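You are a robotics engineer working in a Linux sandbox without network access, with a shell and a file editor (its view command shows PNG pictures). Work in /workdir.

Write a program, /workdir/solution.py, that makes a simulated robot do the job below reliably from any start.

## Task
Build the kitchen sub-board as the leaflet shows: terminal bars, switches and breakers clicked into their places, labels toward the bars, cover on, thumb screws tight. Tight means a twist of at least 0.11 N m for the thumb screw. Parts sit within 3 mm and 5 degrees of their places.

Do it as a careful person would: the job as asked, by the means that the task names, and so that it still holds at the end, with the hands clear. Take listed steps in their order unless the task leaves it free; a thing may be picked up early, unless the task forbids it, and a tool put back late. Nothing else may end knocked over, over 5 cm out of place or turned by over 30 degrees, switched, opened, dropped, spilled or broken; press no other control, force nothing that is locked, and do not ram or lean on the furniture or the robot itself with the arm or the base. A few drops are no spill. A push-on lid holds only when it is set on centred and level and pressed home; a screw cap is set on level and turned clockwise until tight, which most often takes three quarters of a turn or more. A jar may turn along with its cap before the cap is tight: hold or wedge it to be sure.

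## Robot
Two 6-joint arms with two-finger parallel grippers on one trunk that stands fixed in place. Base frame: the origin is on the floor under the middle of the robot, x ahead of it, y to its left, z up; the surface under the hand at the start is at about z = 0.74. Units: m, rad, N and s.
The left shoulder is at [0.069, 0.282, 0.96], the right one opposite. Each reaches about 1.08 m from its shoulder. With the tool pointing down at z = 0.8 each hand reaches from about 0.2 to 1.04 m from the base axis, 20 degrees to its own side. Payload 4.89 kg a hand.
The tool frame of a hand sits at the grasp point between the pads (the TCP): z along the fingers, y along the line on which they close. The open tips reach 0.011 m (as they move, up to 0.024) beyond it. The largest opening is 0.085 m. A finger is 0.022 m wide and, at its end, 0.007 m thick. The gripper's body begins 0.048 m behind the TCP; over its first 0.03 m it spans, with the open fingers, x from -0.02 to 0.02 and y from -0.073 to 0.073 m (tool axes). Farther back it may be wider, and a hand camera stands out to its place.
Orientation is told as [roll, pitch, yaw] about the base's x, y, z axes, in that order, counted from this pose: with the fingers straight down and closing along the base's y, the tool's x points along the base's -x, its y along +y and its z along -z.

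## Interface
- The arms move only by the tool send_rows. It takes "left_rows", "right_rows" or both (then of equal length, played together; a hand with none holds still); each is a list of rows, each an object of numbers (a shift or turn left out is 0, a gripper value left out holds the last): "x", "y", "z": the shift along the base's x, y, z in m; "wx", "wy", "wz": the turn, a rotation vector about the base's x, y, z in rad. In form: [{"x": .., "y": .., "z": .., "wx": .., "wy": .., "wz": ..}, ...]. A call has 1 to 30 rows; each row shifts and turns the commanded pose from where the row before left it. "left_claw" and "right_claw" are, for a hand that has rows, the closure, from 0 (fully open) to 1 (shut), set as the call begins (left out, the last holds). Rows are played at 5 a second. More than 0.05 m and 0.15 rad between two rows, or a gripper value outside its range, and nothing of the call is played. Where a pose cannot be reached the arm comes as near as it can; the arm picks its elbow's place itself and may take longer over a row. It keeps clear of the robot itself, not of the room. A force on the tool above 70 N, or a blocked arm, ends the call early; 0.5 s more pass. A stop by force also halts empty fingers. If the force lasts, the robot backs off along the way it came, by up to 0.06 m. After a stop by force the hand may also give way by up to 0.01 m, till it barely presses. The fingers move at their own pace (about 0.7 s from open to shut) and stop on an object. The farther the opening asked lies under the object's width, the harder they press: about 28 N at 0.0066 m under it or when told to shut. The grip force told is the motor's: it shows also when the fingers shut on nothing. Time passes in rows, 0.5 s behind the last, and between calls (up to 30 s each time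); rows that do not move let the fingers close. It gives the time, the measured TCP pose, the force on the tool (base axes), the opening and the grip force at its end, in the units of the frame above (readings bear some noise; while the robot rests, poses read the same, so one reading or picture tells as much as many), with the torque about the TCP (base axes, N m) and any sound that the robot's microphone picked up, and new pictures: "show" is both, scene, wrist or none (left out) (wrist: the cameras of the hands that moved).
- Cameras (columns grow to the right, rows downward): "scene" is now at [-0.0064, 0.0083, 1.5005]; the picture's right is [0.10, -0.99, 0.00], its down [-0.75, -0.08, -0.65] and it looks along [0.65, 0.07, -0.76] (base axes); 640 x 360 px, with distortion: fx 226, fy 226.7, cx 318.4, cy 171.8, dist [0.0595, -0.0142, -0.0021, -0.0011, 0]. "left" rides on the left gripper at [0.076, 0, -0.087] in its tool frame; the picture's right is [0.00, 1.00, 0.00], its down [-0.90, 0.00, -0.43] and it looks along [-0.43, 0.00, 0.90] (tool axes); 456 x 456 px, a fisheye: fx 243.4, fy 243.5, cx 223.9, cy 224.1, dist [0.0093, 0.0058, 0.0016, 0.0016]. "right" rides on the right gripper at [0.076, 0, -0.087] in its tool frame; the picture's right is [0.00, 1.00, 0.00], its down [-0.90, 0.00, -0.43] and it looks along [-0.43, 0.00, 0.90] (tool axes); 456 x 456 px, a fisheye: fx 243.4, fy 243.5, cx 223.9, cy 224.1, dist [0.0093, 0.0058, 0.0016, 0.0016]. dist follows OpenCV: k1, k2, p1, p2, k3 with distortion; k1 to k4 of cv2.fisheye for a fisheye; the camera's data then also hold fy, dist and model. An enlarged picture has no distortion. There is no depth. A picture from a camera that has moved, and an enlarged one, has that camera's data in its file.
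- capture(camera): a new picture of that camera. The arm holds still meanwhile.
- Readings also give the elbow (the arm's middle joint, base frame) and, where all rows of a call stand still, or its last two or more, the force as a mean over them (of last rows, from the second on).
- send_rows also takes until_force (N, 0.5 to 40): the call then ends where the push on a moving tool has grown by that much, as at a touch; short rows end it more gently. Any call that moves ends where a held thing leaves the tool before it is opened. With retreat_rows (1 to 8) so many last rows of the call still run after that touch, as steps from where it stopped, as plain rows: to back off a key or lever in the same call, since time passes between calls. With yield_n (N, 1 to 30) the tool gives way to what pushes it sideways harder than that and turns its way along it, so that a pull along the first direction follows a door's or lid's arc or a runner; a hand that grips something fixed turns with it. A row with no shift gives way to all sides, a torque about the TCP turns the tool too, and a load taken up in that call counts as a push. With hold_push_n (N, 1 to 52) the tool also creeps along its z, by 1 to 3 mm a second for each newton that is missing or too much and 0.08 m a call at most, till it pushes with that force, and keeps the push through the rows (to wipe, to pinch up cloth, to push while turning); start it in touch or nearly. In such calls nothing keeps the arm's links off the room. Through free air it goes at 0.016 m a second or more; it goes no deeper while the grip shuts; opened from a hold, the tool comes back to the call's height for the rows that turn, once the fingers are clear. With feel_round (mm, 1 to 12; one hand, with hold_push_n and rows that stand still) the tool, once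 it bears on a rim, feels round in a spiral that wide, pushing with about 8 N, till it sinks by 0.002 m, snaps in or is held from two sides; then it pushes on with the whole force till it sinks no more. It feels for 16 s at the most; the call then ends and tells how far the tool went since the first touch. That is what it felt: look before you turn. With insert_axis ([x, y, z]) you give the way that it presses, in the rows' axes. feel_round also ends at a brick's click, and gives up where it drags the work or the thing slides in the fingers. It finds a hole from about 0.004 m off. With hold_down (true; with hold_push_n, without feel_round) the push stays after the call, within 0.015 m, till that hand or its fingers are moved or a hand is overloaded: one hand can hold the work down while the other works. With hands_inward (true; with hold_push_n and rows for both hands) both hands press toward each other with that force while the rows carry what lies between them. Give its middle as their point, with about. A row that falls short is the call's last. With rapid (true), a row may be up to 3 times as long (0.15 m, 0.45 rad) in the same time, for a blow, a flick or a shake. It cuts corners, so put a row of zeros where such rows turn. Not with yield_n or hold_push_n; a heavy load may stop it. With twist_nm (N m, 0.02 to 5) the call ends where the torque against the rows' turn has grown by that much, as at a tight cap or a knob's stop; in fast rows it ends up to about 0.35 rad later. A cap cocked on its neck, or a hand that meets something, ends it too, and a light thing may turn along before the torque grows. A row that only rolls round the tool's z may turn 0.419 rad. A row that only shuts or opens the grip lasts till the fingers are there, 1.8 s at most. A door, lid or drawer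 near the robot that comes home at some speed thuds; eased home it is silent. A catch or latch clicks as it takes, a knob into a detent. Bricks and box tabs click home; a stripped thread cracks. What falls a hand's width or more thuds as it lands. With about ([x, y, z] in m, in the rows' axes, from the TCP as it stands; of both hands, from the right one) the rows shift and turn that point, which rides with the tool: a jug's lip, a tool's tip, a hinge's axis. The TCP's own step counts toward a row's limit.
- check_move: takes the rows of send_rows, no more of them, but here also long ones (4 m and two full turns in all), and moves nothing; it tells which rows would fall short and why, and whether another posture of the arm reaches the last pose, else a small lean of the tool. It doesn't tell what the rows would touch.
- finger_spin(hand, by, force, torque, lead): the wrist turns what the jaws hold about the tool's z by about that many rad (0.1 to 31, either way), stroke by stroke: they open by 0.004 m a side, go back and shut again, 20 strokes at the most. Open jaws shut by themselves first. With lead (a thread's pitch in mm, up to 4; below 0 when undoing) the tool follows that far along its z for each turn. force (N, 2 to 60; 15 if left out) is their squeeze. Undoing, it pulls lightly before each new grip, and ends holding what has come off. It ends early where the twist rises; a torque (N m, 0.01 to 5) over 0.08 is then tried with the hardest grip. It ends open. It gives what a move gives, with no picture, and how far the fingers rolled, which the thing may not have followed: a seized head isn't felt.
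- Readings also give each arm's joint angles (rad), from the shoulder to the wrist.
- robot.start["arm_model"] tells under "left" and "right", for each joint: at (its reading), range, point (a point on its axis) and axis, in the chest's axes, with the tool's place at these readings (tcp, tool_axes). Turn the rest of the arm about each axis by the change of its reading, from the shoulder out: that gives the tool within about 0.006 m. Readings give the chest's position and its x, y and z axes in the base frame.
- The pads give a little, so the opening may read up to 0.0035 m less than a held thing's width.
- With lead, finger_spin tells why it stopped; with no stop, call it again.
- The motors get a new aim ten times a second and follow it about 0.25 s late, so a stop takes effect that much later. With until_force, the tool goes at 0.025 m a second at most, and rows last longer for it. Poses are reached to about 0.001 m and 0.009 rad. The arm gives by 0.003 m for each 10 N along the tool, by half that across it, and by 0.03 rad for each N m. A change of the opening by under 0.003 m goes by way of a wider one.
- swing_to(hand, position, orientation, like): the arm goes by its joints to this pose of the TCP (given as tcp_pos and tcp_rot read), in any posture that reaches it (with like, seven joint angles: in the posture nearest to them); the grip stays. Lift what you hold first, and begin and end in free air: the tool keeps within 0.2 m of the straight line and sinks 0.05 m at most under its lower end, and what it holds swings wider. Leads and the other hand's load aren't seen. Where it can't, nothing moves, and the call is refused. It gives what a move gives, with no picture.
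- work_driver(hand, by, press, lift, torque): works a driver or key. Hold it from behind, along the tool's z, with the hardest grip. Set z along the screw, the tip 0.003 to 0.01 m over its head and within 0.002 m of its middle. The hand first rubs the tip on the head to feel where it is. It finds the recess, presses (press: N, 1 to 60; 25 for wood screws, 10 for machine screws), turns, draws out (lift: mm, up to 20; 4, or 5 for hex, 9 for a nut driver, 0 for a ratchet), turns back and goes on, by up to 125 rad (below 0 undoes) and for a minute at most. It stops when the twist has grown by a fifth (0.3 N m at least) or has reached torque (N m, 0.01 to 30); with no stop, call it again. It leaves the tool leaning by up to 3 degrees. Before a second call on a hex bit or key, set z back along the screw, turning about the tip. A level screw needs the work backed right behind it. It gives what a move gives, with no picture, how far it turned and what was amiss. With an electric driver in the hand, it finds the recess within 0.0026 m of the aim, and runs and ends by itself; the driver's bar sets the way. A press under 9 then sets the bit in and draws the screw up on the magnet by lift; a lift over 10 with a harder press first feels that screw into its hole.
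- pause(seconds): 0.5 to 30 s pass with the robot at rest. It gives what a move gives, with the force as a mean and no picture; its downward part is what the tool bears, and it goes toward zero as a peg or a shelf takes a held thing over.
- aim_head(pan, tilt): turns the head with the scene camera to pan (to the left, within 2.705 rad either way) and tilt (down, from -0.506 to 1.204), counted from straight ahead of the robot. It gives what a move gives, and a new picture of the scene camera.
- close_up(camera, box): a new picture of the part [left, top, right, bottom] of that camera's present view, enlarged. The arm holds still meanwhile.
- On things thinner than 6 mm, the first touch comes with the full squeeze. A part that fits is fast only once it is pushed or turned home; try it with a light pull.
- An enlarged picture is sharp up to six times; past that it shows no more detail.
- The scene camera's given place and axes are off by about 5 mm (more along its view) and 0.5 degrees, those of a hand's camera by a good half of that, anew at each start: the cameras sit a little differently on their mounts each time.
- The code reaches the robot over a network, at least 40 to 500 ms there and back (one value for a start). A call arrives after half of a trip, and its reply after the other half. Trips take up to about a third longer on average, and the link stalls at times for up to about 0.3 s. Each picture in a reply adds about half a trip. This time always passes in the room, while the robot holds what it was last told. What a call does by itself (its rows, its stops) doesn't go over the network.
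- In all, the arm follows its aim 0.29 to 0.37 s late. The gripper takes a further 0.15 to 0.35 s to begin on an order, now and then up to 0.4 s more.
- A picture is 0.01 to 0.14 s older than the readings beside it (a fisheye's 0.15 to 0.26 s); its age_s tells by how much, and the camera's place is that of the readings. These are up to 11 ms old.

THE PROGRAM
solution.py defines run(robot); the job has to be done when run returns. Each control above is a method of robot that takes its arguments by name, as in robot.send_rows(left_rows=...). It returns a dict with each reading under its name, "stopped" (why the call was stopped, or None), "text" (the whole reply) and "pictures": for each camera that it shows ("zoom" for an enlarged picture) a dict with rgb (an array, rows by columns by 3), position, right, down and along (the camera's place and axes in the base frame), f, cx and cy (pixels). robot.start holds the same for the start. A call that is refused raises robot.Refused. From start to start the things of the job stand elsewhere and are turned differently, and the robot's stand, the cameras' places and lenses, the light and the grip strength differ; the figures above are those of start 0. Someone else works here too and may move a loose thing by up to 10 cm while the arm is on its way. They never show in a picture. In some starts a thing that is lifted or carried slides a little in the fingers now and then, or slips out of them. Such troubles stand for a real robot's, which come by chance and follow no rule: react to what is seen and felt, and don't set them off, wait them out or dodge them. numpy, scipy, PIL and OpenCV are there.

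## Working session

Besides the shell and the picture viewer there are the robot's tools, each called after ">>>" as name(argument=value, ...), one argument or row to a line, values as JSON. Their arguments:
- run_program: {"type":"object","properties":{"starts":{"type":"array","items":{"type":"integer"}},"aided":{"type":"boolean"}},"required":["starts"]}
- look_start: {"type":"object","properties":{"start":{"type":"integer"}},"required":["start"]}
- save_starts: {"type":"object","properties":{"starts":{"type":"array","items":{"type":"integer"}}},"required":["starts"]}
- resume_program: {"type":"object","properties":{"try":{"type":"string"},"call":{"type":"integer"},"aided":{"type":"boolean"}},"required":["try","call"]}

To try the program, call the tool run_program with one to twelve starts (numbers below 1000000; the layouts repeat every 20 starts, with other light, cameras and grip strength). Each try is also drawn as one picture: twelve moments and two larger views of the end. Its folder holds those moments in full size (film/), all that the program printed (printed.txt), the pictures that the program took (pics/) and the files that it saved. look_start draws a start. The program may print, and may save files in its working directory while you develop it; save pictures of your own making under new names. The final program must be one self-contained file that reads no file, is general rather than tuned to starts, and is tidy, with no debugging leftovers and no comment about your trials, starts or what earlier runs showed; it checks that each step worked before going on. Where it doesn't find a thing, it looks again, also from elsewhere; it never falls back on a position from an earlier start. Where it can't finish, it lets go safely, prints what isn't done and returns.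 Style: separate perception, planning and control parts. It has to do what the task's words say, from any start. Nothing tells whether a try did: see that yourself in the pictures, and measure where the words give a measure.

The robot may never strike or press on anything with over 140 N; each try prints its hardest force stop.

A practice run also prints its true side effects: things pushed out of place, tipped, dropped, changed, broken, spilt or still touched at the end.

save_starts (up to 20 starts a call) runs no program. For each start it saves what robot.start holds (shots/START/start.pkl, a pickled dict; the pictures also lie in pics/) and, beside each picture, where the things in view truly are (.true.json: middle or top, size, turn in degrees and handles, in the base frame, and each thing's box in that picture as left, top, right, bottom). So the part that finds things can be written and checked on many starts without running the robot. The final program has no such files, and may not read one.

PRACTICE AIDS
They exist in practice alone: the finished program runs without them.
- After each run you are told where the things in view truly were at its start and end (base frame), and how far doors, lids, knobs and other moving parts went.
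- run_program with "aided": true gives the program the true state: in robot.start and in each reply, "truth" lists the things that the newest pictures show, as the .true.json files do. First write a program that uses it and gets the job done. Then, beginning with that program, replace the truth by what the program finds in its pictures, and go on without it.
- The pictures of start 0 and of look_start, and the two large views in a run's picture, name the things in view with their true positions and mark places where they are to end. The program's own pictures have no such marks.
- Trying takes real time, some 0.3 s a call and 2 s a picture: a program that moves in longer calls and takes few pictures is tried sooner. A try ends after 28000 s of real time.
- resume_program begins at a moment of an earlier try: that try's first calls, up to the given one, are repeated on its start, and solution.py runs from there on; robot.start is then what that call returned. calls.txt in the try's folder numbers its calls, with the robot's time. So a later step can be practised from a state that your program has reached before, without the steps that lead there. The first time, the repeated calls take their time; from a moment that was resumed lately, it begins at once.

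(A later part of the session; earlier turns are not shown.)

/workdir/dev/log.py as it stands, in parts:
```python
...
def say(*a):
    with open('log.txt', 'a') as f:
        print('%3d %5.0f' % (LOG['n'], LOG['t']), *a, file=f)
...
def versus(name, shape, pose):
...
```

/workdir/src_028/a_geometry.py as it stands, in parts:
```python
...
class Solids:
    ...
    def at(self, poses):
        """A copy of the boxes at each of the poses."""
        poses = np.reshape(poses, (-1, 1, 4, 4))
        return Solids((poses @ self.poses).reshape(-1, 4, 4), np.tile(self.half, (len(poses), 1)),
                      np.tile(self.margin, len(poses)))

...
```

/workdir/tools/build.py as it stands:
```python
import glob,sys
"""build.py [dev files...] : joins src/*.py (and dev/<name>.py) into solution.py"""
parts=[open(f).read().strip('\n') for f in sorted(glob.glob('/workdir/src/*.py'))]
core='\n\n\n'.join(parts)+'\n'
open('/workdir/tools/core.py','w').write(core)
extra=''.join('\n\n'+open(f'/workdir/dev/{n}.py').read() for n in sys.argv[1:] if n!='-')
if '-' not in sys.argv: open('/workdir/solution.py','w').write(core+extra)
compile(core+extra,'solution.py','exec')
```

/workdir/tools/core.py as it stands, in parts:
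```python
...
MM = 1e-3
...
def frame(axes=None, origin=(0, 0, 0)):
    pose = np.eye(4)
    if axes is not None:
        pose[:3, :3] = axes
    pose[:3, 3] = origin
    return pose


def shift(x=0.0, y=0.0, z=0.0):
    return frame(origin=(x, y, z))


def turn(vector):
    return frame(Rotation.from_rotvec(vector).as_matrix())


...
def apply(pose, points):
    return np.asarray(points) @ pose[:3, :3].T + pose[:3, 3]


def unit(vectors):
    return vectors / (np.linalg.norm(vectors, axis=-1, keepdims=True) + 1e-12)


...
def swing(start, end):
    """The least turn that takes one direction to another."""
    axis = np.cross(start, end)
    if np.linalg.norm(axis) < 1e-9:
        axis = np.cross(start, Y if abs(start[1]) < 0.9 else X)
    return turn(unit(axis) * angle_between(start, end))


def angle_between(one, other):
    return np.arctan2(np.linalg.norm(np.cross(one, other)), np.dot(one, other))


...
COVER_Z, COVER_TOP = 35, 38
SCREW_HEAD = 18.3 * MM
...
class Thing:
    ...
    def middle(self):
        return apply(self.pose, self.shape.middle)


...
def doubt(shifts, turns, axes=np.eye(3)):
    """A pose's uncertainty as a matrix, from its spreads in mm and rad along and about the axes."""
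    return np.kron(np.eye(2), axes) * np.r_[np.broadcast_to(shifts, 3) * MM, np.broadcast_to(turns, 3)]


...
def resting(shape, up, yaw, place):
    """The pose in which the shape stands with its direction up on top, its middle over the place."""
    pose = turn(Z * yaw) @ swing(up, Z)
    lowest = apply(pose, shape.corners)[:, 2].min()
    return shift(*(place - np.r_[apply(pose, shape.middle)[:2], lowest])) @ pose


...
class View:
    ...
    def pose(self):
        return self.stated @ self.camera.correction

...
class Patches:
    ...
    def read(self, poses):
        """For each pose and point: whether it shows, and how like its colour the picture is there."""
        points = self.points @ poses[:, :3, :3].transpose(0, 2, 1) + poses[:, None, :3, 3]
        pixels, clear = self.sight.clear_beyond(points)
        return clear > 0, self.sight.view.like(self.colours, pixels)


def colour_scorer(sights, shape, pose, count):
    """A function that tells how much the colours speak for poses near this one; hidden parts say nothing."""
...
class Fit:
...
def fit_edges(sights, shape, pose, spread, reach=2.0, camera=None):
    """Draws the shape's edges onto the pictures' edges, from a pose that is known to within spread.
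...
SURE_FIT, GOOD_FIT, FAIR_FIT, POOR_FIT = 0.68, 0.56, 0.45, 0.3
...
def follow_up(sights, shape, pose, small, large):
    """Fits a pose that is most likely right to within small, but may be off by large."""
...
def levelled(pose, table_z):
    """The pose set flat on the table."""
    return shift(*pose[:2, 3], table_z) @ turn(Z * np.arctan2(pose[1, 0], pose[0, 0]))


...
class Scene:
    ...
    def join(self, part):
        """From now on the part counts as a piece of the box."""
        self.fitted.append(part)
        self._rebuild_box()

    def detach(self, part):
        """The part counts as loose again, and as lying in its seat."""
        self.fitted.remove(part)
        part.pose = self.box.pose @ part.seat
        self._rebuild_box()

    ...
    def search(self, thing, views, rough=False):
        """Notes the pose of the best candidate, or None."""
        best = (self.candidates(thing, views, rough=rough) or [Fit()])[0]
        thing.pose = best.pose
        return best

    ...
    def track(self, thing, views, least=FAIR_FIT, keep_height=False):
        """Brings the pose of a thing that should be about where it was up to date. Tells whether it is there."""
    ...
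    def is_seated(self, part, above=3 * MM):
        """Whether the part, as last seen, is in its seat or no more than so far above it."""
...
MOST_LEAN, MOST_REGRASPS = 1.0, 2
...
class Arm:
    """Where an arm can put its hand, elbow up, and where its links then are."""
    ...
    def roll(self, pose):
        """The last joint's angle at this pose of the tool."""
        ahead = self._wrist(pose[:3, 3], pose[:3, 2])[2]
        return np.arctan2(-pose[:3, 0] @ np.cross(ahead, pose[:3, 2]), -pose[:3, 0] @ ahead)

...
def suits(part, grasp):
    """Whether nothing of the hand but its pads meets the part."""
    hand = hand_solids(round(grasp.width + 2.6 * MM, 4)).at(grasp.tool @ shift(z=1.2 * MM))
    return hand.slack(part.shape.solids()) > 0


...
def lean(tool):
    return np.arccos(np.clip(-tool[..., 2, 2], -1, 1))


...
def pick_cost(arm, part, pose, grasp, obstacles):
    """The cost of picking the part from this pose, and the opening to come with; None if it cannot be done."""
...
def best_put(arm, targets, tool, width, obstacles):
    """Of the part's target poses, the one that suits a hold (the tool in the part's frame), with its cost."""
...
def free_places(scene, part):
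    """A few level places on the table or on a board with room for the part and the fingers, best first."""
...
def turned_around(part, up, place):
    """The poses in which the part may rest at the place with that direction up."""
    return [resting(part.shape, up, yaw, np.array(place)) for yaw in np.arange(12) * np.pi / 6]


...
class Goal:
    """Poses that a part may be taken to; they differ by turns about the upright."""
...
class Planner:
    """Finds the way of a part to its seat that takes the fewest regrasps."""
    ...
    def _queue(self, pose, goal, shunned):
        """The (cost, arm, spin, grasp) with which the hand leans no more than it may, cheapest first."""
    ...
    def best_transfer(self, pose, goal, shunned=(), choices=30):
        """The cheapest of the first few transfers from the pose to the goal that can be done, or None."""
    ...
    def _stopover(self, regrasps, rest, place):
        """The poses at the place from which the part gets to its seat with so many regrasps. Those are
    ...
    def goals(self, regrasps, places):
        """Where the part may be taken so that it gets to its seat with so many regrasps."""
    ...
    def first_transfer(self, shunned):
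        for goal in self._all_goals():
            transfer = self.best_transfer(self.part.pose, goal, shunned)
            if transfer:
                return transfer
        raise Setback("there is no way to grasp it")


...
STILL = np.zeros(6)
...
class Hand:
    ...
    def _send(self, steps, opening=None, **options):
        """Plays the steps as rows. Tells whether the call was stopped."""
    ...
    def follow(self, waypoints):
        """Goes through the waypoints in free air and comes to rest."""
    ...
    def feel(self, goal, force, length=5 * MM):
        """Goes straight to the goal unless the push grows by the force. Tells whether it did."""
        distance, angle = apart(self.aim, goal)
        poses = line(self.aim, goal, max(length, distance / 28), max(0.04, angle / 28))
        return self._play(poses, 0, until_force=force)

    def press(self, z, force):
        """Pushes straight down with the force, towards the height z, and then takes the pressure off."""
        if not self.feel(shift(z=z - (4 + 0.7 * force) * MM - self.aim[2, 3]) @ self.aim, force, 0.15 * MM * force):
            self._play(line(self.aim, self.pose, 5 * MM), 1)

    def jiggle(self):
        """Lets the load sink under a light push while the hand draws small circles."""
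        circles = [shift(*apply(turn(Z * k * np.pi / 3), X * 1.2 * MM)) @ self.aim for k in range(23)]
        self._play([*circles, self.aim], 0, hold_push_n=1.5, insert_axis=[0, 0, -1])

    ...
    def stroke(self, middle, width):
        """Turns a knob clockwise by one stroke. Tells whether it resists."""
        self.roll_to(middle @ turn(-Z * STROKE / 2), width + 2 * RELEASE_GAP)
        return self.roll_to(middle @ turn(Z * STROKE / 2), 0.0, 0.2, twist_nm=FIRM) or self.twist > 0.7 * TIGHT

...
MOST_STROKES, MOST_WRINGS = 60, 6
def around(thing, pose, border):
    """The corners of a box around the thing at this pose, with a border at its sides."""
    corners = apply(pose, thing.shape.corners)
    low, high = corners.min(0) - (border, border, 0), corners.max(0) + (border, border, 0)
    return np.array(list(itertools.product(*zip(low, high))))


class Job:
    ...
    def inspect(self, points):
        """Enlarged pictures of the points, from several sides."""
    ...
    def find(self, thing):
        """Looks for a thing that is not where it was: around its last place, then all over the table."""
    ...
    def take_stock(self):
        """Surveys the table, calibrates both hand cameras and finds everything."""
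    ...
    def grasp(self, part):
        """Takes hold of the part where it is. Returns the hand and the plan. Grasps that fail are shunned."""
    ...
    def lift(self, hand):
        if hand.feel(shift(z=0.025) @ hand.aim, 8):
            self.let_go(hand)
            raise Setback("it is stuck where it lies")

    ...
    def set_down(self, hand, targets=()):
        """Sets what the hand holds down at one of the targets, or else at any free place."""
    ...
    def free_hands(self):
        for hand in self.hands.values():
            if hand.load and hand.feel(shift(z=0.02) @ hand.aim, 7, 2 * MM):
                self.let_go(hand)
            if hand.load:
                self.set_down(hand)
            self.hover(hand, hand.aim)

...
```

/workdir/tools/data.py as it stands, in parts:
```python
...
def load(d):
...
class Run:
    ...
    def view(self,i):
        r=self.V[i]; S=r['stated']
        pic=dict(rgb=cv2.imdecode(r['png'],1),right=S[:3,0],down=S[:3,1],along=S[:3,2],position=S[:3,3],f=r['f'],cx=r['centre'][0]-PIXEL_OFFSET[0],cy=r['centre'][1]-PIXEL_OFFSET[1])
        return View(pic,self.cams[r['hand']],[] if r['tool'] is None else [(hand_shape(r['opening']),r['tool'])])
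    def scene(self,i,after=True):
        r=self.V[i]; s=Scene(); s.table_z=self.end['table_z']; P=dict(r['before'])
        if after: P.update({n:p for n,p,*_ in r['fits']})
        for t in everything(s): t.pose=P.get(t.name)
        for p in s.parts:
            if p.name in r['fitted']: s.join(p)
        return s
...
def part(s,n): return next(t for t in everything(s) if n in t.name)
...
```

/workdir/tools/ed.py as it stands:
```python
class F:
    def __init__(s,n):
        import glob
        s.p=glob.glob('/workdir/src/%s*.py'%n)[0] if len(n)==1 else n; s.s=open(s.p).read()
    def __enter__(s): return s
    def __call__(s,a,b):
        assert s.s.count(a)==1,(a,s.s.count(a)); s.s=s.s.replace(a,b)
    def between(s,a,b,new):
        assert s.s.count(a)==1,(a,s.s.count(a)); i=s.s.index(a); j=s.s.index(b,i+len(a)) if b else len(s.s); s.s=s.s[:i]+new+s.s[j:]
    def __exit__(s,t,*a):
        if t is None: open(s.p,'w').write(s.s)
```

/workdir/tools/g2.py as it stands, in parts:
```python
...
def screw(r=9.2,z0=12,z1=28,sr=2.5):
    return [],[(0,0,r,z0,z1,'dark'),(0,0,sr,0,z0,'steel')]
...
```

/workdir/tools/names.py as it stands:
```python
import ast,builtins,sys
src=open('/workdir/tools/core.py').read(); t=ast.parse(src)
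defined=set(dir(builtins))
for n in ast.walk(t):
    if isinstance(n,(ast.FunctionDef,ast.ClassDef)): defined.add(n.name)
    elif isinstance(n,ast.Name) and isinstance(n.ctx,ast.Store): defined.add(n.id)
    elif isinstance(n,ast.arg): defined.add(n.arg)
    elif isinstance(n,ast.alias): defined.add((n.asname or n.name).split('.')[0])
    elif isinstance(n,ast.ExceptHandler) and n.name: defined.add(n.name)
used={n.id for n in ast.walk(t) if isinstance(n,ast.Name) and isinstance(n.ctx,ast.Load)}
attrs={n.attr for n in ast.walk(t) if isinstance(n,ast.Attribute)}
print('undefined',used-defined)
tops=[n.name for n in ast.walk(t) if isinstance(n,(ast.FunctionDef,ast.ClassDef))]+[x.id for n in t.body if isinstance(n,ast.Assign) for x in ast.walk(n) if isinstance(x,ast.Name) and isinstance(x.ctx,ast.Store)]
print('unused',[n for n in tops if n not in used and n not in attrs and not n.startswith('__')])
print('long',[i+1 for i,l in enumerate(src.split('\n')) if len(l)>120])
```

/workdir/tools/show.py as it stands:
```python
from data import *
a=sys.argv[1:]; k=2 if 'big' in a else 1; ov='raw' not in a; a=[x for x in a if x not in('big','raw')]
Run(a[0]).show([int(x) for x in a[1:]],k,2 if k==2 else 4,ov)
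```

```bash
cd /workdir; cat tools/t2.py | head -30; cat tools/data.py | head -60; cat dev/scr.py
```

```text
from data import *
def at(R,n):
    k=max(j for j in R.L['states'] if j<=n); st=R.L['states'][k][1]; s=Scene(); s.table_z=st['table_z']
    for t in everything(s): t.pose=st['poses'][t.name]
    for p in s.parts:
        if p.name in st['fitted']: s.join(p)
    return s
if __name__=='__main__':
    S=[]
    for r,name in ((601,'green'),(614,'green'),(619,'first thumb')):
        R=Run('../runs/026_start%d'%r); n=int(next(l for l in open(R.d+'/log.txt') if 'no way to grasp' in l).split()[0])
        s=at(R,n); p=part(s,name); S.append(s); print(r,n,p.middle*1e3,apply(inv(s.box.pose),p.middle)*1e3,(inv(s.box.pose)@p.pose)[:3,:3].T.ravel())
    top_map(S)
import sys,glob,pickle,time
sys.path.insert(0,'/workdir/tools')
import core
from core import *
np.set_printoptions(precision=2,suppress=True,linewidth=170)
NAMES={'sub-board back box':'back box','sub-board cover':'cover','red main switch':'main switch','grey trip switch':'trip switch','purple hob breaker':'hob breaker','orange oven breaker':'oven breaker','teal socket breaker':'socket breaker','yellow light breaker':'light breaker','sub-board leaflet':'leaflet stand'}
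def load(d):
    log,truth,start=pickle.load(open(d+'/log.pkl','rb'))
    cams={k:Camera() for k in('left','right','scene')}; views=[]
    for l in log:
        h=l['hand']; parts=[]
        if h!='scene':
            r=l['read']; parts=[(hand_shape(0.085),frame(Rotation.from_euler('xyz',r[h+'_tcp_rot']).as_matrix(),r[h+'_tcp_pos'])@DOWN)]
        views.append(View(l['pic'],cams[h],parts))
    for c in cams.values(): c.balance([v for v in views if v.camera is c],0.74)
    import os
    if os.path.exists(d+'/cal.pkl'):
        for h,c in pickle.load(open(d+'/cal.pkl','rb')).items(): cams[h].correction=c
    T={}
    for t in truth:
        n=NAMES.get(t['name'],t['name'])
        if n=='thumb screw':
            n='first thumb screw' if 'first thumb screw' not in T or np.linalg.norm(np.subtract(T['first thumb screw']['centre'],t['centre']))<0.015 else 'second thumb screw'
        if n=='sub-board parts board': n='first board' if t['size'][2]>0.02 else 'second board'; t=dict(t,centre=[*t['centre'][:2],0.7445])
        T[n]=t
    if 'first board' in T:
        t=T['first board']; T['block']=dict(t,centre=apply(shift(*t['centre'][:2],0.74)@turn(Z*np.radians(t['yaw'])),screw_block().shape.middle))
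    return views,cams,T
def everything(s): return [s.box,*s.stands,*s.boards,s.block,*s.parts]
def true_pose(th,t):
    R=turn(Z*np.radians(t['yaw']))
    return shift(*(np.array(t['centre'])-apply(R,th.shape.middle)))@R
def draw(view,things,img=None,col=(0,255,0),k=2):
    if img is None: img=cv2.resize(np.clip(view.rgb,0,255).astype(np.uint8),None,fx=k,fy=k,interpolation=cv2.INTER_CUBIC)
    for th in things:
        if th.pose is None: continue
        o=Outline(Sight(view,[t for t in things if t is not th and t.pose is not None and 'board' not in t.name]),th.shape,th.pose)
        for p,pl in zip(view.project(apply(th.pose,o.points)),o.plain):
            x,y=np.round((p+0.5)*k-0.5).astype(int)
            if 0<=y<img.shape[0] and 0<=x<img.shape[1]: img[y,x]=col if pl else (255,0,255)
    return img
def labels(view,things,step=2):
    g=np.dstack(np.meshgrid(*(np.arange(0,n,step) for n in view.size))); D=np.full(g.shape[:2],np.inf); L=np.full(g.shape[:2],'table',object)
    for shape,pose,ok in [(s,p,False) for s,p in view.robot_parts]+things:
        c=view.project(apply(pose,shape.corners)); m=((g>=c.min(0))&(g<=c.max(0))).all(2)
        if not m.any(): continue
        d,p=view.cast(shape,pose,g[m])[:2]; near=d<D[m]; idx=tuple(i[near] for i in np.nonzero(m))
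        D[idx]=d[near]; L[idx]=shape.colours[p[near]] if ok else 'x'
    return L
class Run:
    def __init__(self,tag):
        self.d=tag if '/' in str(tag) else sorted(glob.glob('/workdir/runs/*_start%s'%tag))[-1]
        self.L=pickle.load(open(self.d+'/log.pkl','rb')); self.V=self.L['views']; self.end=self.L['states'][max(self.L['states'])][1]
        self.cams={h:Camera(*c) for h,c in self.end['cams'].items()}; self.cams['scene']=Camera(table=self.end['head'])
    def view(self,i):
        r=self.V[i]; S=r['stated']
        pic=dict(rgb=cv2.imdecode(r['png'],1),right=S[:3,0],down=S[:3,1],along=S[:3,2],position=S[:3,3],f=r['f'],cx=r['centre'][0]-PIXEL_OFFSET[0],cy=r['centre'][1]-PIXEL_OFFSET[1])
        return View(pic,self.cams[r['hand']],[] if r['tool'] is None else [(hand_shape(r['opening']),r['tool'])])
    def scene(self,i,after=True):
        r=self.V[i]; s=Scene(); s.table_z=self.end['table_z']; P=dict(r['before'])
def _yaw(hand, screw):
    o = hand.robot.capture(camera=hand.name)
    m = apply(LOG['job'].scene.box.pose @ screw.seat, (0, 0, 0))
    ts = LOG['truth'].get('thumb screw') or []
    t = min(ts, key=lambda t: np.hypot(*(m[:2] - t['centre'][:2]))) if ts else None
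    return '%s' % (((t['yaw'], t['foot_top_z'][1]) if t and np.hypot(*(m[:2] - t['centre'][:2])) < 0.02 else None),)
def _tighten(self, screw):
    scene, box = self.scene, self.scene.box
    arm, tool = plan_turning(scene, screw, [hand.arm for hand in self.hands.values()])
    hand = self.use(arm.name); n = hand.name; op = SCREW_HEAD + 5 * MM
    for height in (0.09, 0.025):
        self.travel(hand, shift(z=height) @ box.pose @ tool); hand.spread(op); self.check_box(hand, screw, 0.07)
    grip = box.pose @ tool; hand.feel(grip, 4)
    ang = lambda: 'hand %.1f' % np.degrees(step_between(grip, hand.pose)[5])
    def spin(**k):
        o = hand.robot.finger_spin(hand=n, **k); hand._read(o); hand.aim = hand.pose
        say('P spin', k, ang(), _yaw(hand, screw), r1(hand.pose[:3, 3] - grip[:3, 3]), 'T', o['t'], o.get('stopped'), o.get('heard'), '|', ' / '.join(l for l in o['text'].split('\n') if not l.startswith(('left_', 'right_', 'chest', 'head', 't:')))[:420])
        hand.follow([nudge(hand.pose, np.r_[grip[:3, 3] - hand.pose[:3, 3], 0, 0, 0])]); hand.roll_to(grip, op)
    say('P before', _yaw(hand, screw))
    spin(by=0.6, lead=0.8); spin(by=0.6, lead=0.8, torque=0.15)
    for k in range(30):
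        if hand.stroke(grip, 2.4, SCREW_HEAD, 0.17, 0.25): break
    else: say('P never tight', _yaw(hand, screw)); return
    say('P first stop after', k, _yaw(hand, screw))
    for _ in range(2): say('P slow', hand.stroke(grip, 0.35, SCREW_HEAD, TIGHT, 0.04), _yaw(hand, screw))
    def steps(ds):
        out = []
        for d in ds:
            o = hand.robot._r.send_rows(**{n + '_rows': [dict(wz=-d)]}); hand._read(o); out.append('%.0f:%.2f%s' % (np.degrees(step_between(grip, hand.pose)[5]), o[n + '_wrist_torque'][2], o.get('heard') or ''))
        hand.aim = hand.pose; say('P steps', ' '.join(out), _yaw(hand, screw))
    hand.roll_to(grip, op); hand._send([STILL] * 2, 0.0)
    steps([-0.04] * 8); steps([-0.04] * 10); steps([0.04] * 10); steps([0.04] * 8)
    hand.roll_to(grip, op); hand._send([STILL] * 2, 0.0); steps([-0.1] * 5); hand.roll_to(grip, op)
    for tq in (0.12, 0.12, 0.16, 0.2, 0.2, 0.3, 0.3): spin(by=0.7, lead=0.8, torque=tq)
    for _ in range(3):
        hand.roll_to(grip, op); hand._send([STILL] * 2, 0.0); steps([0.04] * 8)
    hand.roll_to(grip, op)
    for tq in (0.5, 1.0, 1.0): spin(by=0.7, lead=0.8, torque=tq)
    hand.roll_to(grip, op); hand._send([STILL] * 2, 0.0); steps([-0.04] * 10); steps([-0.04] * 10); steps([-0.04] * 10)
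    hand.roll_to(grip, op); hand.follow([shift(z=0.03) @ hand.aim])
def _build(self):
    self.take_stock(); s = self.scene.parts[-2]
    for _ in range(3):
        try: self.fit(s); break
        except Setback: self.free_hands()
    _tighten(self, s)
Job.build = _build
```

```bash
cd /workdir; export OMP_NUM_THREADS=1 OPENBLAS_NUM_THREADS=1; cat > tools/t19.py <<'EOF'
from t2 import *
R=Run('../runs/028_start705')
for ids in ([128],[137,138,139],[140,141,142],[146,147,148],[152,153,154],[155],[156]):
    s=R.scene(ids[0]); screw=s.parts[-1]
    if screw in s.fitted: s.detach(screw)
    views=[R.view(i) for i in ids]
    t0=time.time()
    sights,seat=s.sights(views,screw),s.box.pose@screw.seat
    poses=np.array([seat@turn(np.array([x,y,0])) for x,y in itertools.product(np.linspace(-0.5,0.5,11),repeat=2)])
    sc=colour_scorer(sights,screw.shape,seat,600)(poses); pose=poses[sc.argmax()]
    fit=fit_edges(sights,screw.shape,pose,doubt(0.8,0.02),reach=1.5)
    T=[t for t in R.V[ids[0]]['truth']['thumb screw'] if t['centre'][1]>0.05][0]
    print(ids,'%.2f %.2f'%(fit.edges,fit.colours),apply(fit.pose,screw.shape.middle)*1e3,fit.pose[:3,2],np.degrees(angle_between(fit.pose[:3,2],Z)),T['centre'],T['tilt'],'%.1fs'%(time.time()-t0))
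EOF
cd tools; python t19.py; python show.py ../runs/028_start705 128 140 141 142
```

```text
[128] 0.73 0.82 [477.05  95.53 816.85] [-0.22  0.04  0.97] 13.105946984322278 [0.478, 0.095, 0.819] 18 0.4s
[137, 138, 139] 0.54 0.80 [476.76  95.26 818.32] [-0.23  0.04  0.97] 13.243320616296549 [0.478, 0.095, 0.819] 18 0.8s
[140, 141, 142] 0.52 0.77 [477.4   94.98 817.95] [-0.22  0.04  0.97] 13.00955248904328 [0.478, 0.095, 0.819] 18 0.9s
[146, 147, 148] 0.63 0.77 [477.    95.28 818.27] [-0.22  0.04  0.97] 12.89624884356567 [0.478, 0.095, 0.819] 18 0.9s
[152, 153, 154] 0.57 0.75 [476.89  95.14 818.5 ] [-0.22  0.04  0.97] 12.91439039957461 [0.478, 0.095, 0.819] 18 0.9s
[155] 0.51 0.84 [477.63  95.31 818.29] [-0.22  0.03  0.98] 12.574596908286653 [0.478, 0.095, 0.819] 18 0.3s
[156] 0.73 0.85 [477.48  95.2  818.25] [-0.22  0.03  0.98] 12.674746746746633 [0.478, 0.095, 0.819] 18 0.3s
```

View /workdir/view/a.png

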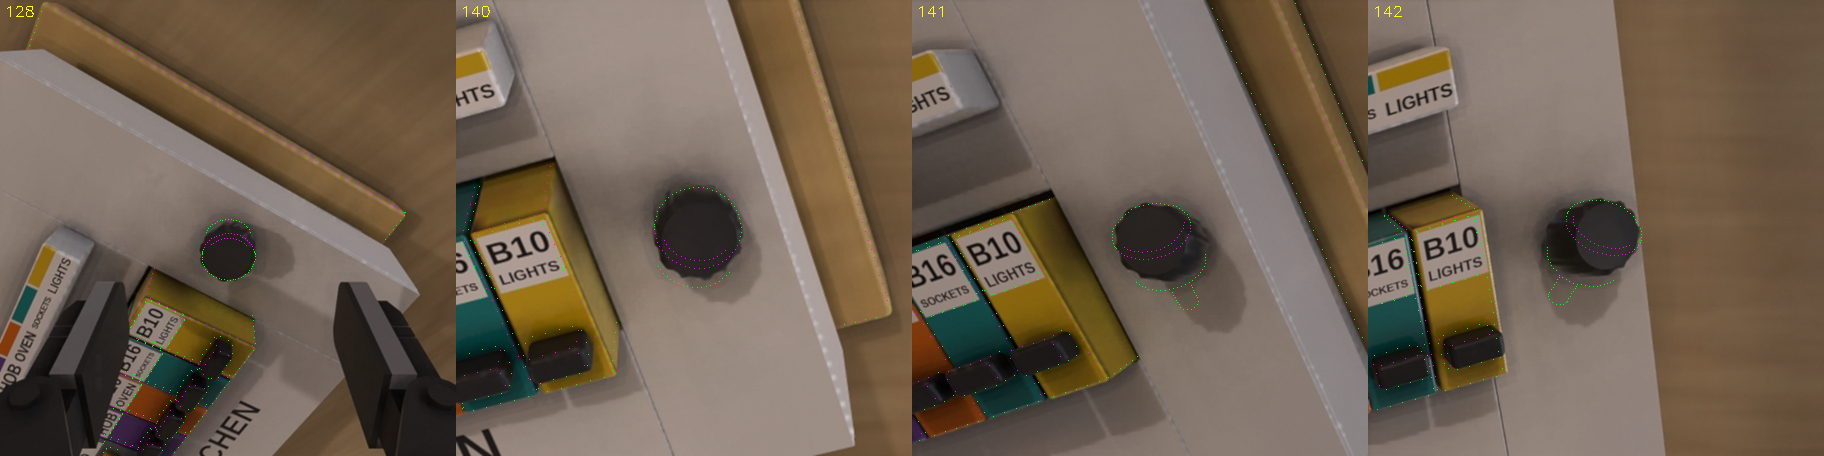

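```bash
cd /workdir; export OMP_NUM_THREADS=1 OPENBLAS_NUM_THREADS=1; cat > tools/e1.py <<'EOF'
from ed import F
with F('b') as r:
    r('''SCREW_HEAD = 18.3 * MM
''','''SCREW_HEAD, SCREW_TRAVEL = 18.3 * MM, 5 * MM
''')
    r('''lean=1.0, pinches=((1, (-6, 6, -9.2, 9.2, 15, 27), 0),), rests=(X, -X))''',
      '''lean=1.0, pinches=((1, (-6, 6, -9.2, 9.2, 15, 27), 0), (1, (-2, 2, -2.5, 2.5, 0, 13), 1)),
                rests=(X, -X))''')
with F('d') as r:
    r('''    def best_fit_at(self, thing, sights, spot, thorough=False, rough=False):''',
'''    def fit_in_post(self, thing, sights, spot):
        """For a screw at a spot over its post: its best fit with the tip in the hole, upright or leaning."""
        if not thing.is_round or self.box.pose is None:
            return Fit()
        seat, tilts = self.box.pose @ thing.seat, np.linspace(-0.42, 0.42, 13)
        if np.hypot(*(spot - seat[:2, 3])) > 0.015:
            return Fit()
        poses = np.array([seat @ turn(x * X + y * Y) for x in tilts for y in tilts]
                         + [seat @ shift(z=-share * SCREW_TRAVEL) for share in (0.5, 1)])
        pose = poses[colour_scorer(sights, thing.shape, seat, 600)(poses).argmax()]
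        return fit_edges(sights, thing.shape, pose, doubt(0.8, 0.02), reach=1.5)

    def best_fit_at(self, thing, sights, spot, thorough=False, rough=False):''')
    r('''        odd, best = thorough and isinstance(thing, Part), Fit()
        if not near:
            return best
''','''        if not near:
            return Fit()
        odd, best = thorough and isinstance(thing, Part), self.fit_in_post(thing, near, spot)
        if best.merit > GOOD_FIT:
            return best
''')
    r('''        fit = follow_up(sights, thing.shape, pose, small, large)
        if fit.merit > least:
            thing.pose''','''        fit = self.fit_in_post(thing, sights, thing.middle[:2])
        if fit.merit < GOOD_FIT:
            fit = follow_up(sights, thing.shape, pose, small, large)
        if fit.merit > least:
            thing.pose''')
with F('e') as r:
    r('(COVER_Z + COVER_TOP + 3) * MM','(COVER_Z + COVER_TOP + 6) * MM')
EOF
PYTHONPATH=tools python tools/e1.py; python tools/build.py -; cat > tools/t20.py <<'EOF'
from t2 import *
import re
for d in sorted(glob.glob('../runs/02[2678]_start*')):
    try: R=Run(d)
    except Exception: continue
    L=open(d+'/log.txt').read().splitlines()
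    for i,l in enumerate(L):
        if 'push True' in l:
            m=[re.search(r'see (first|second) th\w* v(\d+) e(\S+) c(\S+).*true d\[(.*?)\] y\S+ t(\d+)',x) for x in L[i+1:i+7]]; m=[x for x in m if x]
            if not m: continue
            m=m[0]; v=int(m.group(2)); s=R.scene(v); screw=s.parts[-1 if m.group(1)=='second' else -2]
            if screw in s.fitted: s.detach(screw)
            f=s.fit_in_post(screw,s.sights([R.view(v)],screw),s.box.pose[:2]@screw.seat[:,3]); screw.pose=f.pose
            print(d[8:],m.group(1)[:3],'old %s %s'%(m.group(3),m.group(4)),'new %.2f %.2f'%(f.edges,f.colours),'tilt %.2f'%angle_between(f.pose[:3,2],Z),(screw.middle-apply(s.box.pose@screw.seat,screw.shape.middle))*1e3,s.is_seated(screw),'true t',m.group(6))
EOF
cd tools; python t20.py
```

```text
022_start520 fir old 0.77 0.84 new 0.76 0.81 tilt 0.00 [-0.27 -0.27 -0.11] True true t 0
022_start520 sec old 0.81 0.70 new 0.83 0.70 tilt 0.00 [ 0.05 -0.1  -0.06] True true t 0
022_start522 fir old 0.81 0.85 new 0.84 0.84 tilt 0.00 [ 0.63 -0.09 -2.13] True true t 0
022_start522 sec old 0.91 0.84 new 0.89 0.81 tilt 0.07 [-1.07  0.   -0.25] True true t 0
022_start523 fir old 0.84 0.67 new 0.56 0.61 tilt 0.09 [-0.61  1.18  0.08] True true t 0
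022_start523 sec old 0.81 0.86 new 0.77 0.87 tilt 0.00 [-0.43 -0.02 -0.09] True true t 0
022_start524 fir old 0.86 0.81 new 0.53 0.70 tilt 0.15 [-1.98 -0.87  0.17] False true t 0
022_start524 sec old 0.48 0.56 new 0.42 0.54 tilt 0.36 [-0.13 -4.83 -0.87] False true t 87
022_start524 sec old 0.06 0.03 new 0.10 0.04 tilt 0.47 [-4.85 -4.05 -1.52] False true t 90
022_start524 sec old 0.88 0.69 new 0.52 0.72 tilt 0.00 [-0.21 -0.15 -2.59] True true t 0
022_start526 fir old 0.84 0.82 new 0.85 0.83 tilt 0.00 [ 0.36  0.22 -0.09] True true t 0
022_start526 sec old 0.83 0.81 new 0.81 0.82 tilt 0.01 [ 0.28 -0.78 -2.08] True true t 0
022_start527 fir old 0.65 0.86 new 0.74 0.85 tilt 0.01 [ 0.25 -0.66 -2.18] True true t 0
022_start527 sec old 0.72 0.79 new 0.76 0.79 tilt 0.00 [-0.44  0.13 -0.24] True true t 0
022_start529 fir old 0.74 0.77 new 0.76 0.77 tilt 0.01 [ 0.54 -0.33 -2.19] True true t 0
022_start529 sec old 0.88 0.75 new 0.48 0.70 tilt 0.01 [ 0.45 -0.05  0.18] True true t 0
022_start532 fir old 0.83 0.86 new 0.77 0.84 tilt 0.01 [-0.31 -0.44  0.14] True true t 0
022_start532 sec old 0.86 0.85 new 0.83 0.85 tilt 0.00 [ 0.42  0.62 -1.97] True true t 0
022_start533 fir old 0.81 0.78 new 0.75 0.79 tilt 0.00 [ 0.41 -0.13 -2.1 ] True true t 0
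022_start533 sec old 0.83 0.73 new 0.82 0.74 tilt 0.07 [-1.14  0.02 -0.12] True true t 0
022_start535 fir old 0.83 0.64 new 0.32 0.66 tilt 0.14 [-0.09 -1.78 -0.24] True true t 0
022_start535 sec old 0.80 0.82 new 0.89 0.83 tilt 0.01 [ 0.   -0.73 -2.09] True true t 0
022_start536 fir old 0.85 0.79 new 0.83 0.79 tilt 0.07 [ 0.01  0.86 -0.05] True true t 0
022_start536 sec old 0.73 0.84 new 0.68 0.84 tilt 0.01 [-0.29 -0.32  0.01] True true t 0
022_start537 fir old 0.79 0.81 new 0.79 0.83 tilt 0.00 [ 0.63 -0.16 -2.17] True true t 0
022_start537 sec old 0.74 0.77 new 0.45 0.73 tilt 0.00 [ 0.21 -0.08  0.06] True true t 0
026_start606 fir old 0.93 0.82 new 0.88 0.83 tilt 0.00 [ 0.16  0.28 -2.47] True true t 0
026_start606 sec old 0.82 0.83 new 0.79 0.83 tilt 0.01 [-0.11 -0.4   0.07] True true t 0
026_start613 fir old 0.85 0.80 new 0.88 0.81 tilt 0.01 [ 0.3  -0.49 -2.32] True true t 0
026_start613 sec old 0.88 0.83 new 0.85 0.81 tilt 0.00 [-0.24  0.   -0.21] True true t 0
026_start618 fir old 0.81 0.83 new 0.88 0.84 tilt 0.00 [ 0.   -0.2  -2.49] True true t 0
026_start618 sec old 0.89 0.85 new 0.91 0.83 tilt 0.01 [ 0.67 -0.39 -2.09] True true t 0
027_start613 fir old 0.76 0.78 new 0.76 0.81 tilt 0.00 [-0.17  0.11 -0.25] True true t 0
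027_start614 fir old 0.81 0.82 new 0.75 0.82 tilt 0.00 [-0.33 -0.02 -0.17] True true t 0
028_start701 fir old 0.84 0.72 new 0.87 0.71 tilt 0.00 [-0.47  0.08 -0.24] True true t 0
028_start705 fir old 0.72 0.84 new 0.83 0.85 tilt 0.01 [ 0.3  -0.57 -2.25] True true t 0
028_start705 sec old 0.58 0.82 new 0.39 0.81 tilt 0.22 [-3.35  0.12 -0.49] False true t 18
028_start705 sec old 0.78 0.83 new 0.64 0.86 tilt 0.00 [-0.06  0.35 -5.03] False true t 0
028_start708 fir old 0.86 0.73 new 0.88 0.73 tilt 0.00 [ 0.23  0.79 -0.35] True true t 0
028_start708 sec old 0.59 0.83 new 0.78 0.84 tilt 0.01 [-0.36 -0.63  0.11] True true t 0
028_start710 fir old 0.83 0.61 new 0.80 0.61 tilt 0.00 [-0.41 -0.01 -0.31] True true t 0
028_start710 sec old 0.81 0.84 new 0.76 0.83 tilt 0.00 [ 0.5  -0.01 -2.08] True true t 0
028_start711 fir old 0.89 0.81 new 0.89 0.81 tilt 0.00 [-0.05  0.45 -0.37] True true t 0
028_start711 sec old 0.73 0.83 new 0.50 0.82 tilt 0.00 [-0.23 -0.41 -2.3 ] True true t 0
028_start714 fir old 0.87 0.74 new 0.32 0.74 tilt 0.07 [ 0.5  -0.21 -0.24] True true t 0
028_start714 sec old 0.81 0.83 new 0.79 0.86 tilt 0.01 [ 0.09 -0.78 -2.06] True true t 0
028_start718 fir old 0.85 0.85 new 0.72 0.85 tilt 0.00 [-0.25  0.33 -2.64] True true t 0
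028_start718 sec old 0.81 0.82 new 0.84 0.81 tilt 0.07 [-0.56 -0.33 -0.1 ] True true t 0
028_start719 fir old 0.66 0.79 new 0.75 0.79 tilt 0.01 [-0.13 -0.86 -2.13] True true t 0
028_start719 sec old 0.76 0.84 new 0.73 0.85 tilt 0.00 [ 0.14 -0.24 -2.39] True true t 0
```

```bash
cd /workdir; export OMP_NUM_THREADS=1 OPENBLAS_NUM_THREADS=1; cat > tools/e1.py <<'EOF'
from ed import F
with F('d') as r:
    r('''        fit = self.fit_in_post(thing, sights, thing.middle[:2])
        if fit.merit < GOOD_FIT:
            fit = follow_up(sights, thing.shape, pose, small, large)
''','''        fit = follow_up(sights, thing.shape, pose, small, large)
''')
    r('''    def track_held(self, part, view, tool):
        """The same for a part between''','''    def track_screw(self, screw, views):
        """The same for a thumb screw, whose head looks much the same when it leans in its post."""
        fit = self.fit_in_post(screw, self.sights(views, screw), screw.middle[:2])
        if fit.merit > GOOD_FIT:
            screw.pose = fit.pose
        return fit.merit > GOOD_FIT or self.track(screw, views, SURE_FIT)

    def track_held(self, part, view, tool):
        """The same for a part between''')
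    r('''        poses = np.array([seat @ turn(x * X + y * Y) for x in tilts for y in tilts]
                         + [seat @ shift(z=-share * SCREW_TRAVEL) for share in (0.5, 1)])
''','''        poses = np.array([seat @ turn(x * X + y * Y) for x in tilts for y in tilts])
''')
with F('f') as r:
    r('''        self.pressing = np.linalg.norm(reply[f"{self.name}_force"]) > 8
''','''        self.force = np.array(reply[f"{self.name}_force"])
''')
    r('if stopped or not self.pressing:','if stopped or np.linalg.norm(self.force) < 8:')
with F('g') as r:
    r('''not self.scene.track(part, self.inspect(around(part, part.pose, 0.02)), SURE_FIT):''','''not self.scene.track_screw(part, self.inspect(around(part, part.pose, 0.02))):''')
    r('''        for group in (targets, *others, [self.taken_from]):
            upright = [target for target in group if lean(target @ tool) < MOST_LEAN + 0.2]
''','''        for group, rise in itertools.product((targets, *others, [self.taken_from]), (0, 4 * MM)):
            upright = [shift(z=rise) @ target for target in group if lean(target @ tool) < MOST_LEAN + 0.2]
''')
    r('''        grip = box.pose @ tool
        hand.feel(shift(z=0.02) @ grip, 4)''','''        grip = levelled(box.pose, scene.table_z) @ tool
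        hand.feel(shift(z=0.02) @ grip, 4)''')
    r('''        for _ in range(MOST_STROKES):
            if hand.stroke(grip, SCREW_HEAD):
''','''        for _ in range(MOST_STROKES):
            resists = hand.stroke(grip, SCREW_HEAD)
            grip = shift(*hand.force[:2] * GIVE) @ grip
            if resists:
''')
    r('''MOST_STROKES, MOST_WRINGS = 60, 6
''','''MOST_STROKES, MOST_WRINGS = 60, 6
GIVE = 0.1 * MM     # how far the turning hand follows each newton of sideways pull, to get over the screw's axis
''')
EOF
PYTHONPATH=tools python tools/e1.py; python tools/build.py -; grep -n "^def shift" -A3 src/a_geometry.py; cat > tools/t21.py <<'EOF'
from t2 import *
R=Run('../runs/028_start701')
s=at(R,361); p=s.parts[-1]; print(p.middle,p.pose[:3,2])
arms=[Arm('left'),Arm('right')]
for k in range(4):
    t0=time.time(); pl=Planner(s,p,arms).first_transfer([])
    t=p.pose@pl.tool
    print(pl.arm.name,pl.to_seat,'w',pl.width,'tool',pl.tool[:3,3]*1e3,pl.tool[:3,2],'lean',lean(t),lean(pl.target@pl.tool),'target',pl.target[:3,3],pl.target[:3,2],'%.0fs'%(time.time()-t0))
    if pl.to_seat: break
    p.pose=pl.target
EOF
cd tools; python t21.py
```

```text
33:def shift(x=0.0, y=0.0, z=0.0):
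34-    return frame(origin=(x, y, z))
35-
36-
[0.86 0.37 0.75] [-0. -0. -1.]
left False w 0.0184 tool [-0. -0.  1.] [0. 0. 1.] lean 0.0008999103576047984 0.0 target [0.56 0.29 0.78] [ 0. -0. -1.] 90s
left False w 0.0184 tool [-0. -0. -1.] [0. 0. 1.] lean 0.0 0.0 target [0.56 0.29 0.78] [ 0. -0. -1.] 94s
left False w 0.0184 tool [-0. -0. -1.] [0. 0. 1.] lean 0.0 0.0 target [0.56 0.29 0.78] [ 0. -0. -1.] 127s
left False w 0.0184 tool [-0. -0. -1.] [0. 0. 1.] lean 0.0 0.0 target [0.56 0.29 0.78] [ 0. -0. -1.] 118s
```

```bash
cd /workdir/tools; export OMP_NUM_THREADS=1 OPENBLAS_NUM_THREADS=1; cat > t21.py <<'EOF'
from t2 import *
R=Run('../runs/028_start701')
s=at(R,361); p=s.parts[-1]
arms=[Arm('left'),Arm('right')]
P=Planner(s,p,arms); places=free_places(s,p); print(places)
for pl in places[:2]:
  for rest in (0,1):
    g=Goal(turned_around(p,p.rests[rest],pl))
    q=P._queue(p.pose,g,[]); q=[e for e in q if e[1].name=='left']
    G={id(e[3]):e[3] for e in q}; ok=[g_ for g_ in G.values() if suits(p,g_)]
    print(len(q),len(G),len(ok))
    if rest==0:
      for g_ in ok[:12]:
        tip=apply(g_.tool,Z*g_.reach)
        print('  w',g_.width,'tip',tip*1e3,'z',g_.tool[:3,2],'cost %.1f'%g_.cost,'pick',pick_cost(arms[0],p,p.pose,g_,P.obstacles),'put',(best_put(arms[0],g.targets,g_.tool,g_.width,P.obstacles) or [None])[0])
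    t0=time.time(); st=P._stopover(1,rest,pl); print(' stopover',len(st.targets),'%.0fs'%(time.time()-t0))
EOF
python t21.py
```

```text
[(np.float64(0.5600000000000002), np.float64(0.2858024624515695), np.float64(0.7479538021612984)), (np.float64(0.6600000000000003), np.float64(0.3058024624515695), np.float64(0.7479538021612984)), (np.float64(0.5600000000000002), np.float64(0.38580246245156957), np.float64(0.7479538021612984)), (np.float64(0.7600000000000003), np.float64(0.2858024624515695), np.float64(0.7479538021612984))]
552 46 6
  w 0.0184 tip [ 1.41  0.   19.59] z [-0.71  0.    0.71] cost 1.4 pick None put 0.7570117317501449
  w 0.0184 tip [ 1.41  0.   19.59] z [-0.71  0.    0.71] cost 1.4 pick None put 0.7586423822446585
  w 0.0184 tip [-0.71  0.   17.46] z [-0.71  0.    0.71] cost 1.5 pick None put None
  w 0.0184 tip [-0.71  0.   17.46] z [-0.71  0.    0.71] cost 1.5 pick None put None
  w 0.005 tip [-0.71  0.    2.96] z [-0.71  0.    0.71] cost 3.1 pick None put None
  w 0.005 tip [-0.71  0.    2.96] z [-0.71  0.    0.71] cost 3.1 pick None put None
 stopover 5 15s
552 46 6
 stopover 5 11s
552 46 6
  w 0.0184 tip [ 1.41  0.   19.59] z [-0.71  0.    0.71] cost 1.4 pick None put 0.719201248554855
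  w 0.0184 tip [ 1.41  0.   19.59] z [-0.71  0.    0.71] cost 1.4 pick None put 0.7208152590620608
  w 0.0184 tip [-0.71  0.   17.46] z [-0.71  0.    0.71] cost 1.5 pick None put None
  w 0.0184 tip [-0.71  0.   17.46] z [-0.71  0.    0.71] cost 1.5 pick None put None
  w 0.005 tip [-0.71  0.    2.96] z [-0.71  0.    0.71] cost 3.1 pick None put None
  w 0.005 tip [-0.71  0.    2.96] z [-0.71  0.    0.71] cost 3.1 pick None put None
 stopover 9 8s
552 46 6
 stopover 9 8s
```

```bash
cd /workdir; export OMP_NUM_THREADS=1 OPENBLAS_NUM_THREADS=1; cat > tools/e1.py <<'EOF'
from ed import F
with F('b') as r:
    r('''lean=1.0, pinches=((1, (-6, 6, -9.2, 9.2, 15, 27), 0), (1, (-2, 2, -2.5, 2.5, 0, 13), 1)),
                rests=(X, -X))''','''lean=1.0, pinches=((1, (-6, 6, -9.2, 9.2, 15, 27), 0),), rests=(X,))''')
with F('e') as r:
    r('''        preferred from which it also does when it ends up turned a little."""
        poses = turned_around(self.part, self.part.rests[rest], place)
        onward = list(self.goals(regrasps - 1, [place]))
        good = np.array([any(self.best_transfer(pose, goal, choices=1) for goal in onward) for pose in poses])
        safe = good & np.roll(good, 1) & np.roll(good, -1)
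        return''','''        preferred from which it also does when it ends up turned a little. A screw is let go with its shank
        somewhat raised, as it cannot be turned farther from standing on its head, and settles by itself."""
        part, up = self.part, self.part.rests[rest]
        onward = list(self.goals(regrasps - 1, [place]))
        good = np.array([any(self.best_transfer(pose, goal, choices=1) for goal in onward)
                         for pose in turned_around(part, up, place)])
        safe = good & np.roll(good, 1) & np.roll(good, -1)
        poses = turned_around(part, unit(up - 0.268 * Z) if part.is_round else up, place)
        return''')
EOF
PYTHONPATH=tools python tools/e1.py; python tools/build.py -; cat > tools/t21.py <<'EOF'
from t2 import *
R=Run('../runs/028_start701')
arms=[Arm('left'),Arm('right')]
for where in (None,(0.874,0.421),(0.62,0.5),(0.5,-0.3),(0.78,-0.05),(0.45,0.15),(0.76,0.12)):
  s=at(R,361); p=s.parts[-1]
  if where: p.pose=resting(p.shape,-Z,0,np.array([*where,s.table_z+(0.009 if where==(0.62,0.5) else 0)]))
  print(p.middle)
  for k in range(4):
    t0=time.time(); pl=Planner(s,p,arms).first_transfer([])
    t=p.pose@pl.tool
    print('  ',pl.arm.name,pl.to_seat,'tip',apply(pl.tool,Z*0.024)*1e3,pl.tool[:3,2],'lean %.2f %.2f'%(lean(t),lean(pl.target@pl.tool)),'cam up %.1f %.1f'%(t[2,0],(pl.target@pl.tool)[2,0]),'target',pl.target[:3,3],pl.target[:3,2],'%.0fs'%(time.time()-t0))
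    if pl.to_seat: break
    p.pose=pl.target; a=p.pose[:3,2]
    if abs(a[2])<0.5:
        z=apply(p.pose,p.shape.corners)[:,2].min(); m=p.middle
        p.pose=swing(a,unit(a*(1,1,0)))@frame(p.pose[:3,:3]); p.pose=shift(*(np.r_[m[:2],z+0.0092]-p.middle))@p.pose
EOF
cd tools; python t21.py
```

```text
[0.86 0.37 0.75]
   left False tip [-0.87 -0.5  19.27] [0.43 0.25 0.87] lean 0.52 0.79 cam up -0.5 0.7 target [0.57 0.29 0.76] [-0.84 -0.48 -0.26] 18s
   left True tip [-4.9  -2.83 18.17] [ 0.61  0.35 -0.71] lean 0.79 0.79 cam up -0.7 0.7 target [0.7 0.1 0.8] [0. 0. 1.] 2s
[0.87 0.42 0.75]
   left False tip [ 0.    2.83 15.34] [0.   0.71 0.71] lean 0.79 0.52 cam up 0.7 -0.5 target [0.55 0.29 0.76] [ 0.97 -0.   -0.26] 17s
   left True tip [-0.   -3.54 20.29] [ 0.    0.71 -0.71] lean 0.79 0.79 cam up 0.7 -0.7 target [0.7 0.1 0.8] [0. 0. 1.] 5s
[0.62 0.5  0.76]
   left False tip [-0.   -3.6  20.77] [0.   0.5  0.87] lean 0.52 0.79 cam up 0.5 -0.7 target [0.55 0.29 0.76] [ 0.97 -0.   -0.26] 16s
   left True tip [-0.   -3.54 20.29] [ 0.    0.71 -0.71] lean 0.79 0.79 cam up 0.7 -0.7 target [0.7 0.1 0.8] [0. 0. 1.] 4s
[ 0.5  -0.3   0.75]
   right False tip [ 2.45  1.41 15.34] [0.61 0.35 0.71] lean 0.79 0.52 cam up -0.7 0.5 target [ 0.57 -0.17  0.76] [-0.97  0.   -0.26] 23s
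   left True tip [-4.9  -2.83 18.17] [ 0.61  0.35 -0.71] lean 0.79 0.79 cam up -0.7 0.7 target [0.7 0.1 0.8] [0. 0. 1.] 4s
[ 0.78 -0.05  0.75]
   right False tip [-1.41 -2.45 15.34] [-0.35 -0.61  0.71] lean 0.79 0.52 cam up -0.7 0.5 target [ 0.57 -0.17  0.76] [-0.97  0.   -0.26] 24s
   left True tip [ 2.83  4.9  18.17] [-0.35 -0.61 -0.71] lean 0.79 0.79 cam up -0.7 0.7 target [0.7 0.1 0.8] [0. 0. 1.] 3s
[0.45 0.15 0.75]
   left False tip [ 2.83 -0.   15.34] [ 0.71 -0.    0.71] lean 0.79 0.52 cam up -0.7 0.5 target [0.57 0.29 0.76] [-0.84 -0.48 -0.26] 22s
   left True tip [-3.54  0.   20.29] [ 0.71 -0.   -0.71] lean 0.79 0.79 cam up -0.7 0.7 target [0.7 0.1 0.8] [0. 0. 1.] 5s
[0.76 0.12 0.75]
   left False tip [-1.41  2.45 15.34] [-0.35  0.61  0.71] lean 0.79 0.52 cam up 0.7 -0.5 target [0.55 0.29 0.76] [ 0.97 -0.   -0.26] 15s
   left True tip [ 2.83 -4.9  18.17] [-0.35  0.61 -0.71] lean 0.79 0.79 cam up 0.7 -0.7 target [0.7 0.1 0.8] [0. 0. 1.] 1s
```

```bash
cd /workdir; export OMP_NUM_THREADS=1 OPENBLAS_NUM_THREADS=1; cat > tools/e1.py <<'EOF'
from ed import F
with F('g') as r:
    r('''                hand.jiggle()
        return hand.pose[2, 3] - z <= 2.5 * MM
''','''                hand.jiggle()
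        if hand.load.is_round and hand.pose[2, 3] - z < 3.5 * MM:     # its thread takes only at the hole's bottom
            hand.press(z, 2 * hand.load.push)
        return hand.pose[2, 3] - z <= 2.5 * MM
''')
EOF
PYTHONPATH=tools python tools/e1.py; rm dev/scr.py dev/torq.py; cat > dev/scr2.py <<'EOF'
_steps = Job.steps_left
Job.steps_left = lambda self: [s for s in _steps(self) if s[2].mouth]
_ease = Job.ease_in
EARLY = [True]
def _pull(hand, tag):
    z0 = hand.aim; out = []
    for k in range(6):
        hand._send([np.r_[0, 0, 0.0007, 0, 0, 0], STILL, STILL]); out.append('%.1f:%.1f' % ((hand.pose[2, 3] - z0[2, 3]) * 1e3, hand.force[2]))
        if hand.force[2] < -6: break
    say('P pull', tag, ' '.join(out))
def _ease_in(hand, z):
    part = hand.load
    if part.name.startswith('second') and EARLY:
        ok = _ease(hand, z + 0.0085) if False else None
        hand.press(z + 0.0025 + 0.0057, 2.5)
        if hand.pose[2, 3] - z < 0.004:
            EARLY.pop(); say('P early release at %.1f' % ((hand.pose[2, 3] - z) * 1e3))
            hand.follow([shift(0.0007, 0.0007) @ hand.aim])
            return True
        hand.feel(shift(z=0.013 + z - hand.aim[2, 3]) @ hand.aim, 7); return False
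    ok = _ease(hand, z)
    if ok and part.is_round:
        _pull(hand, 'seated'); hand.press(z, 5)
    return ok
Job.ease_in = staticmethod(_ease_in)
def _move(self, screw, up):
    s = self.scene
    s.track(screw, self.inspect(around(screw, screw.pose, 0.02)))
    def goals(planner):
        for place in free_places(s, screw): yield Goal(turned_around(screw, up, place))
    old = Planner._all_goals; Planner._all_goals = goals
    try: hand, plan = self.grasp(screw)
    finally: Planner._all_goals = old
    self.lift(hand); self.set_down(hand, [plan.target]); self.find(screw)
    say('P moved', versus(screw.name, screw.shape, screw.pose))
_build = Job.build
def _dev_build(self):
    self.take_stock(); screw = self.scene.parts[-2]
    try:
        _move(self, screw, X); _move(self, screw, unit(0.268 * X - Z))
    except Setback as e: say('P failed', e); self.free_hands()
    _build(self)
Job.build = _dev_build
EOF
python tools/build.py log scr2; python tools/names.py
```

```text
undefined set()
unused ['SCREW_TRAVEL']
long []
```

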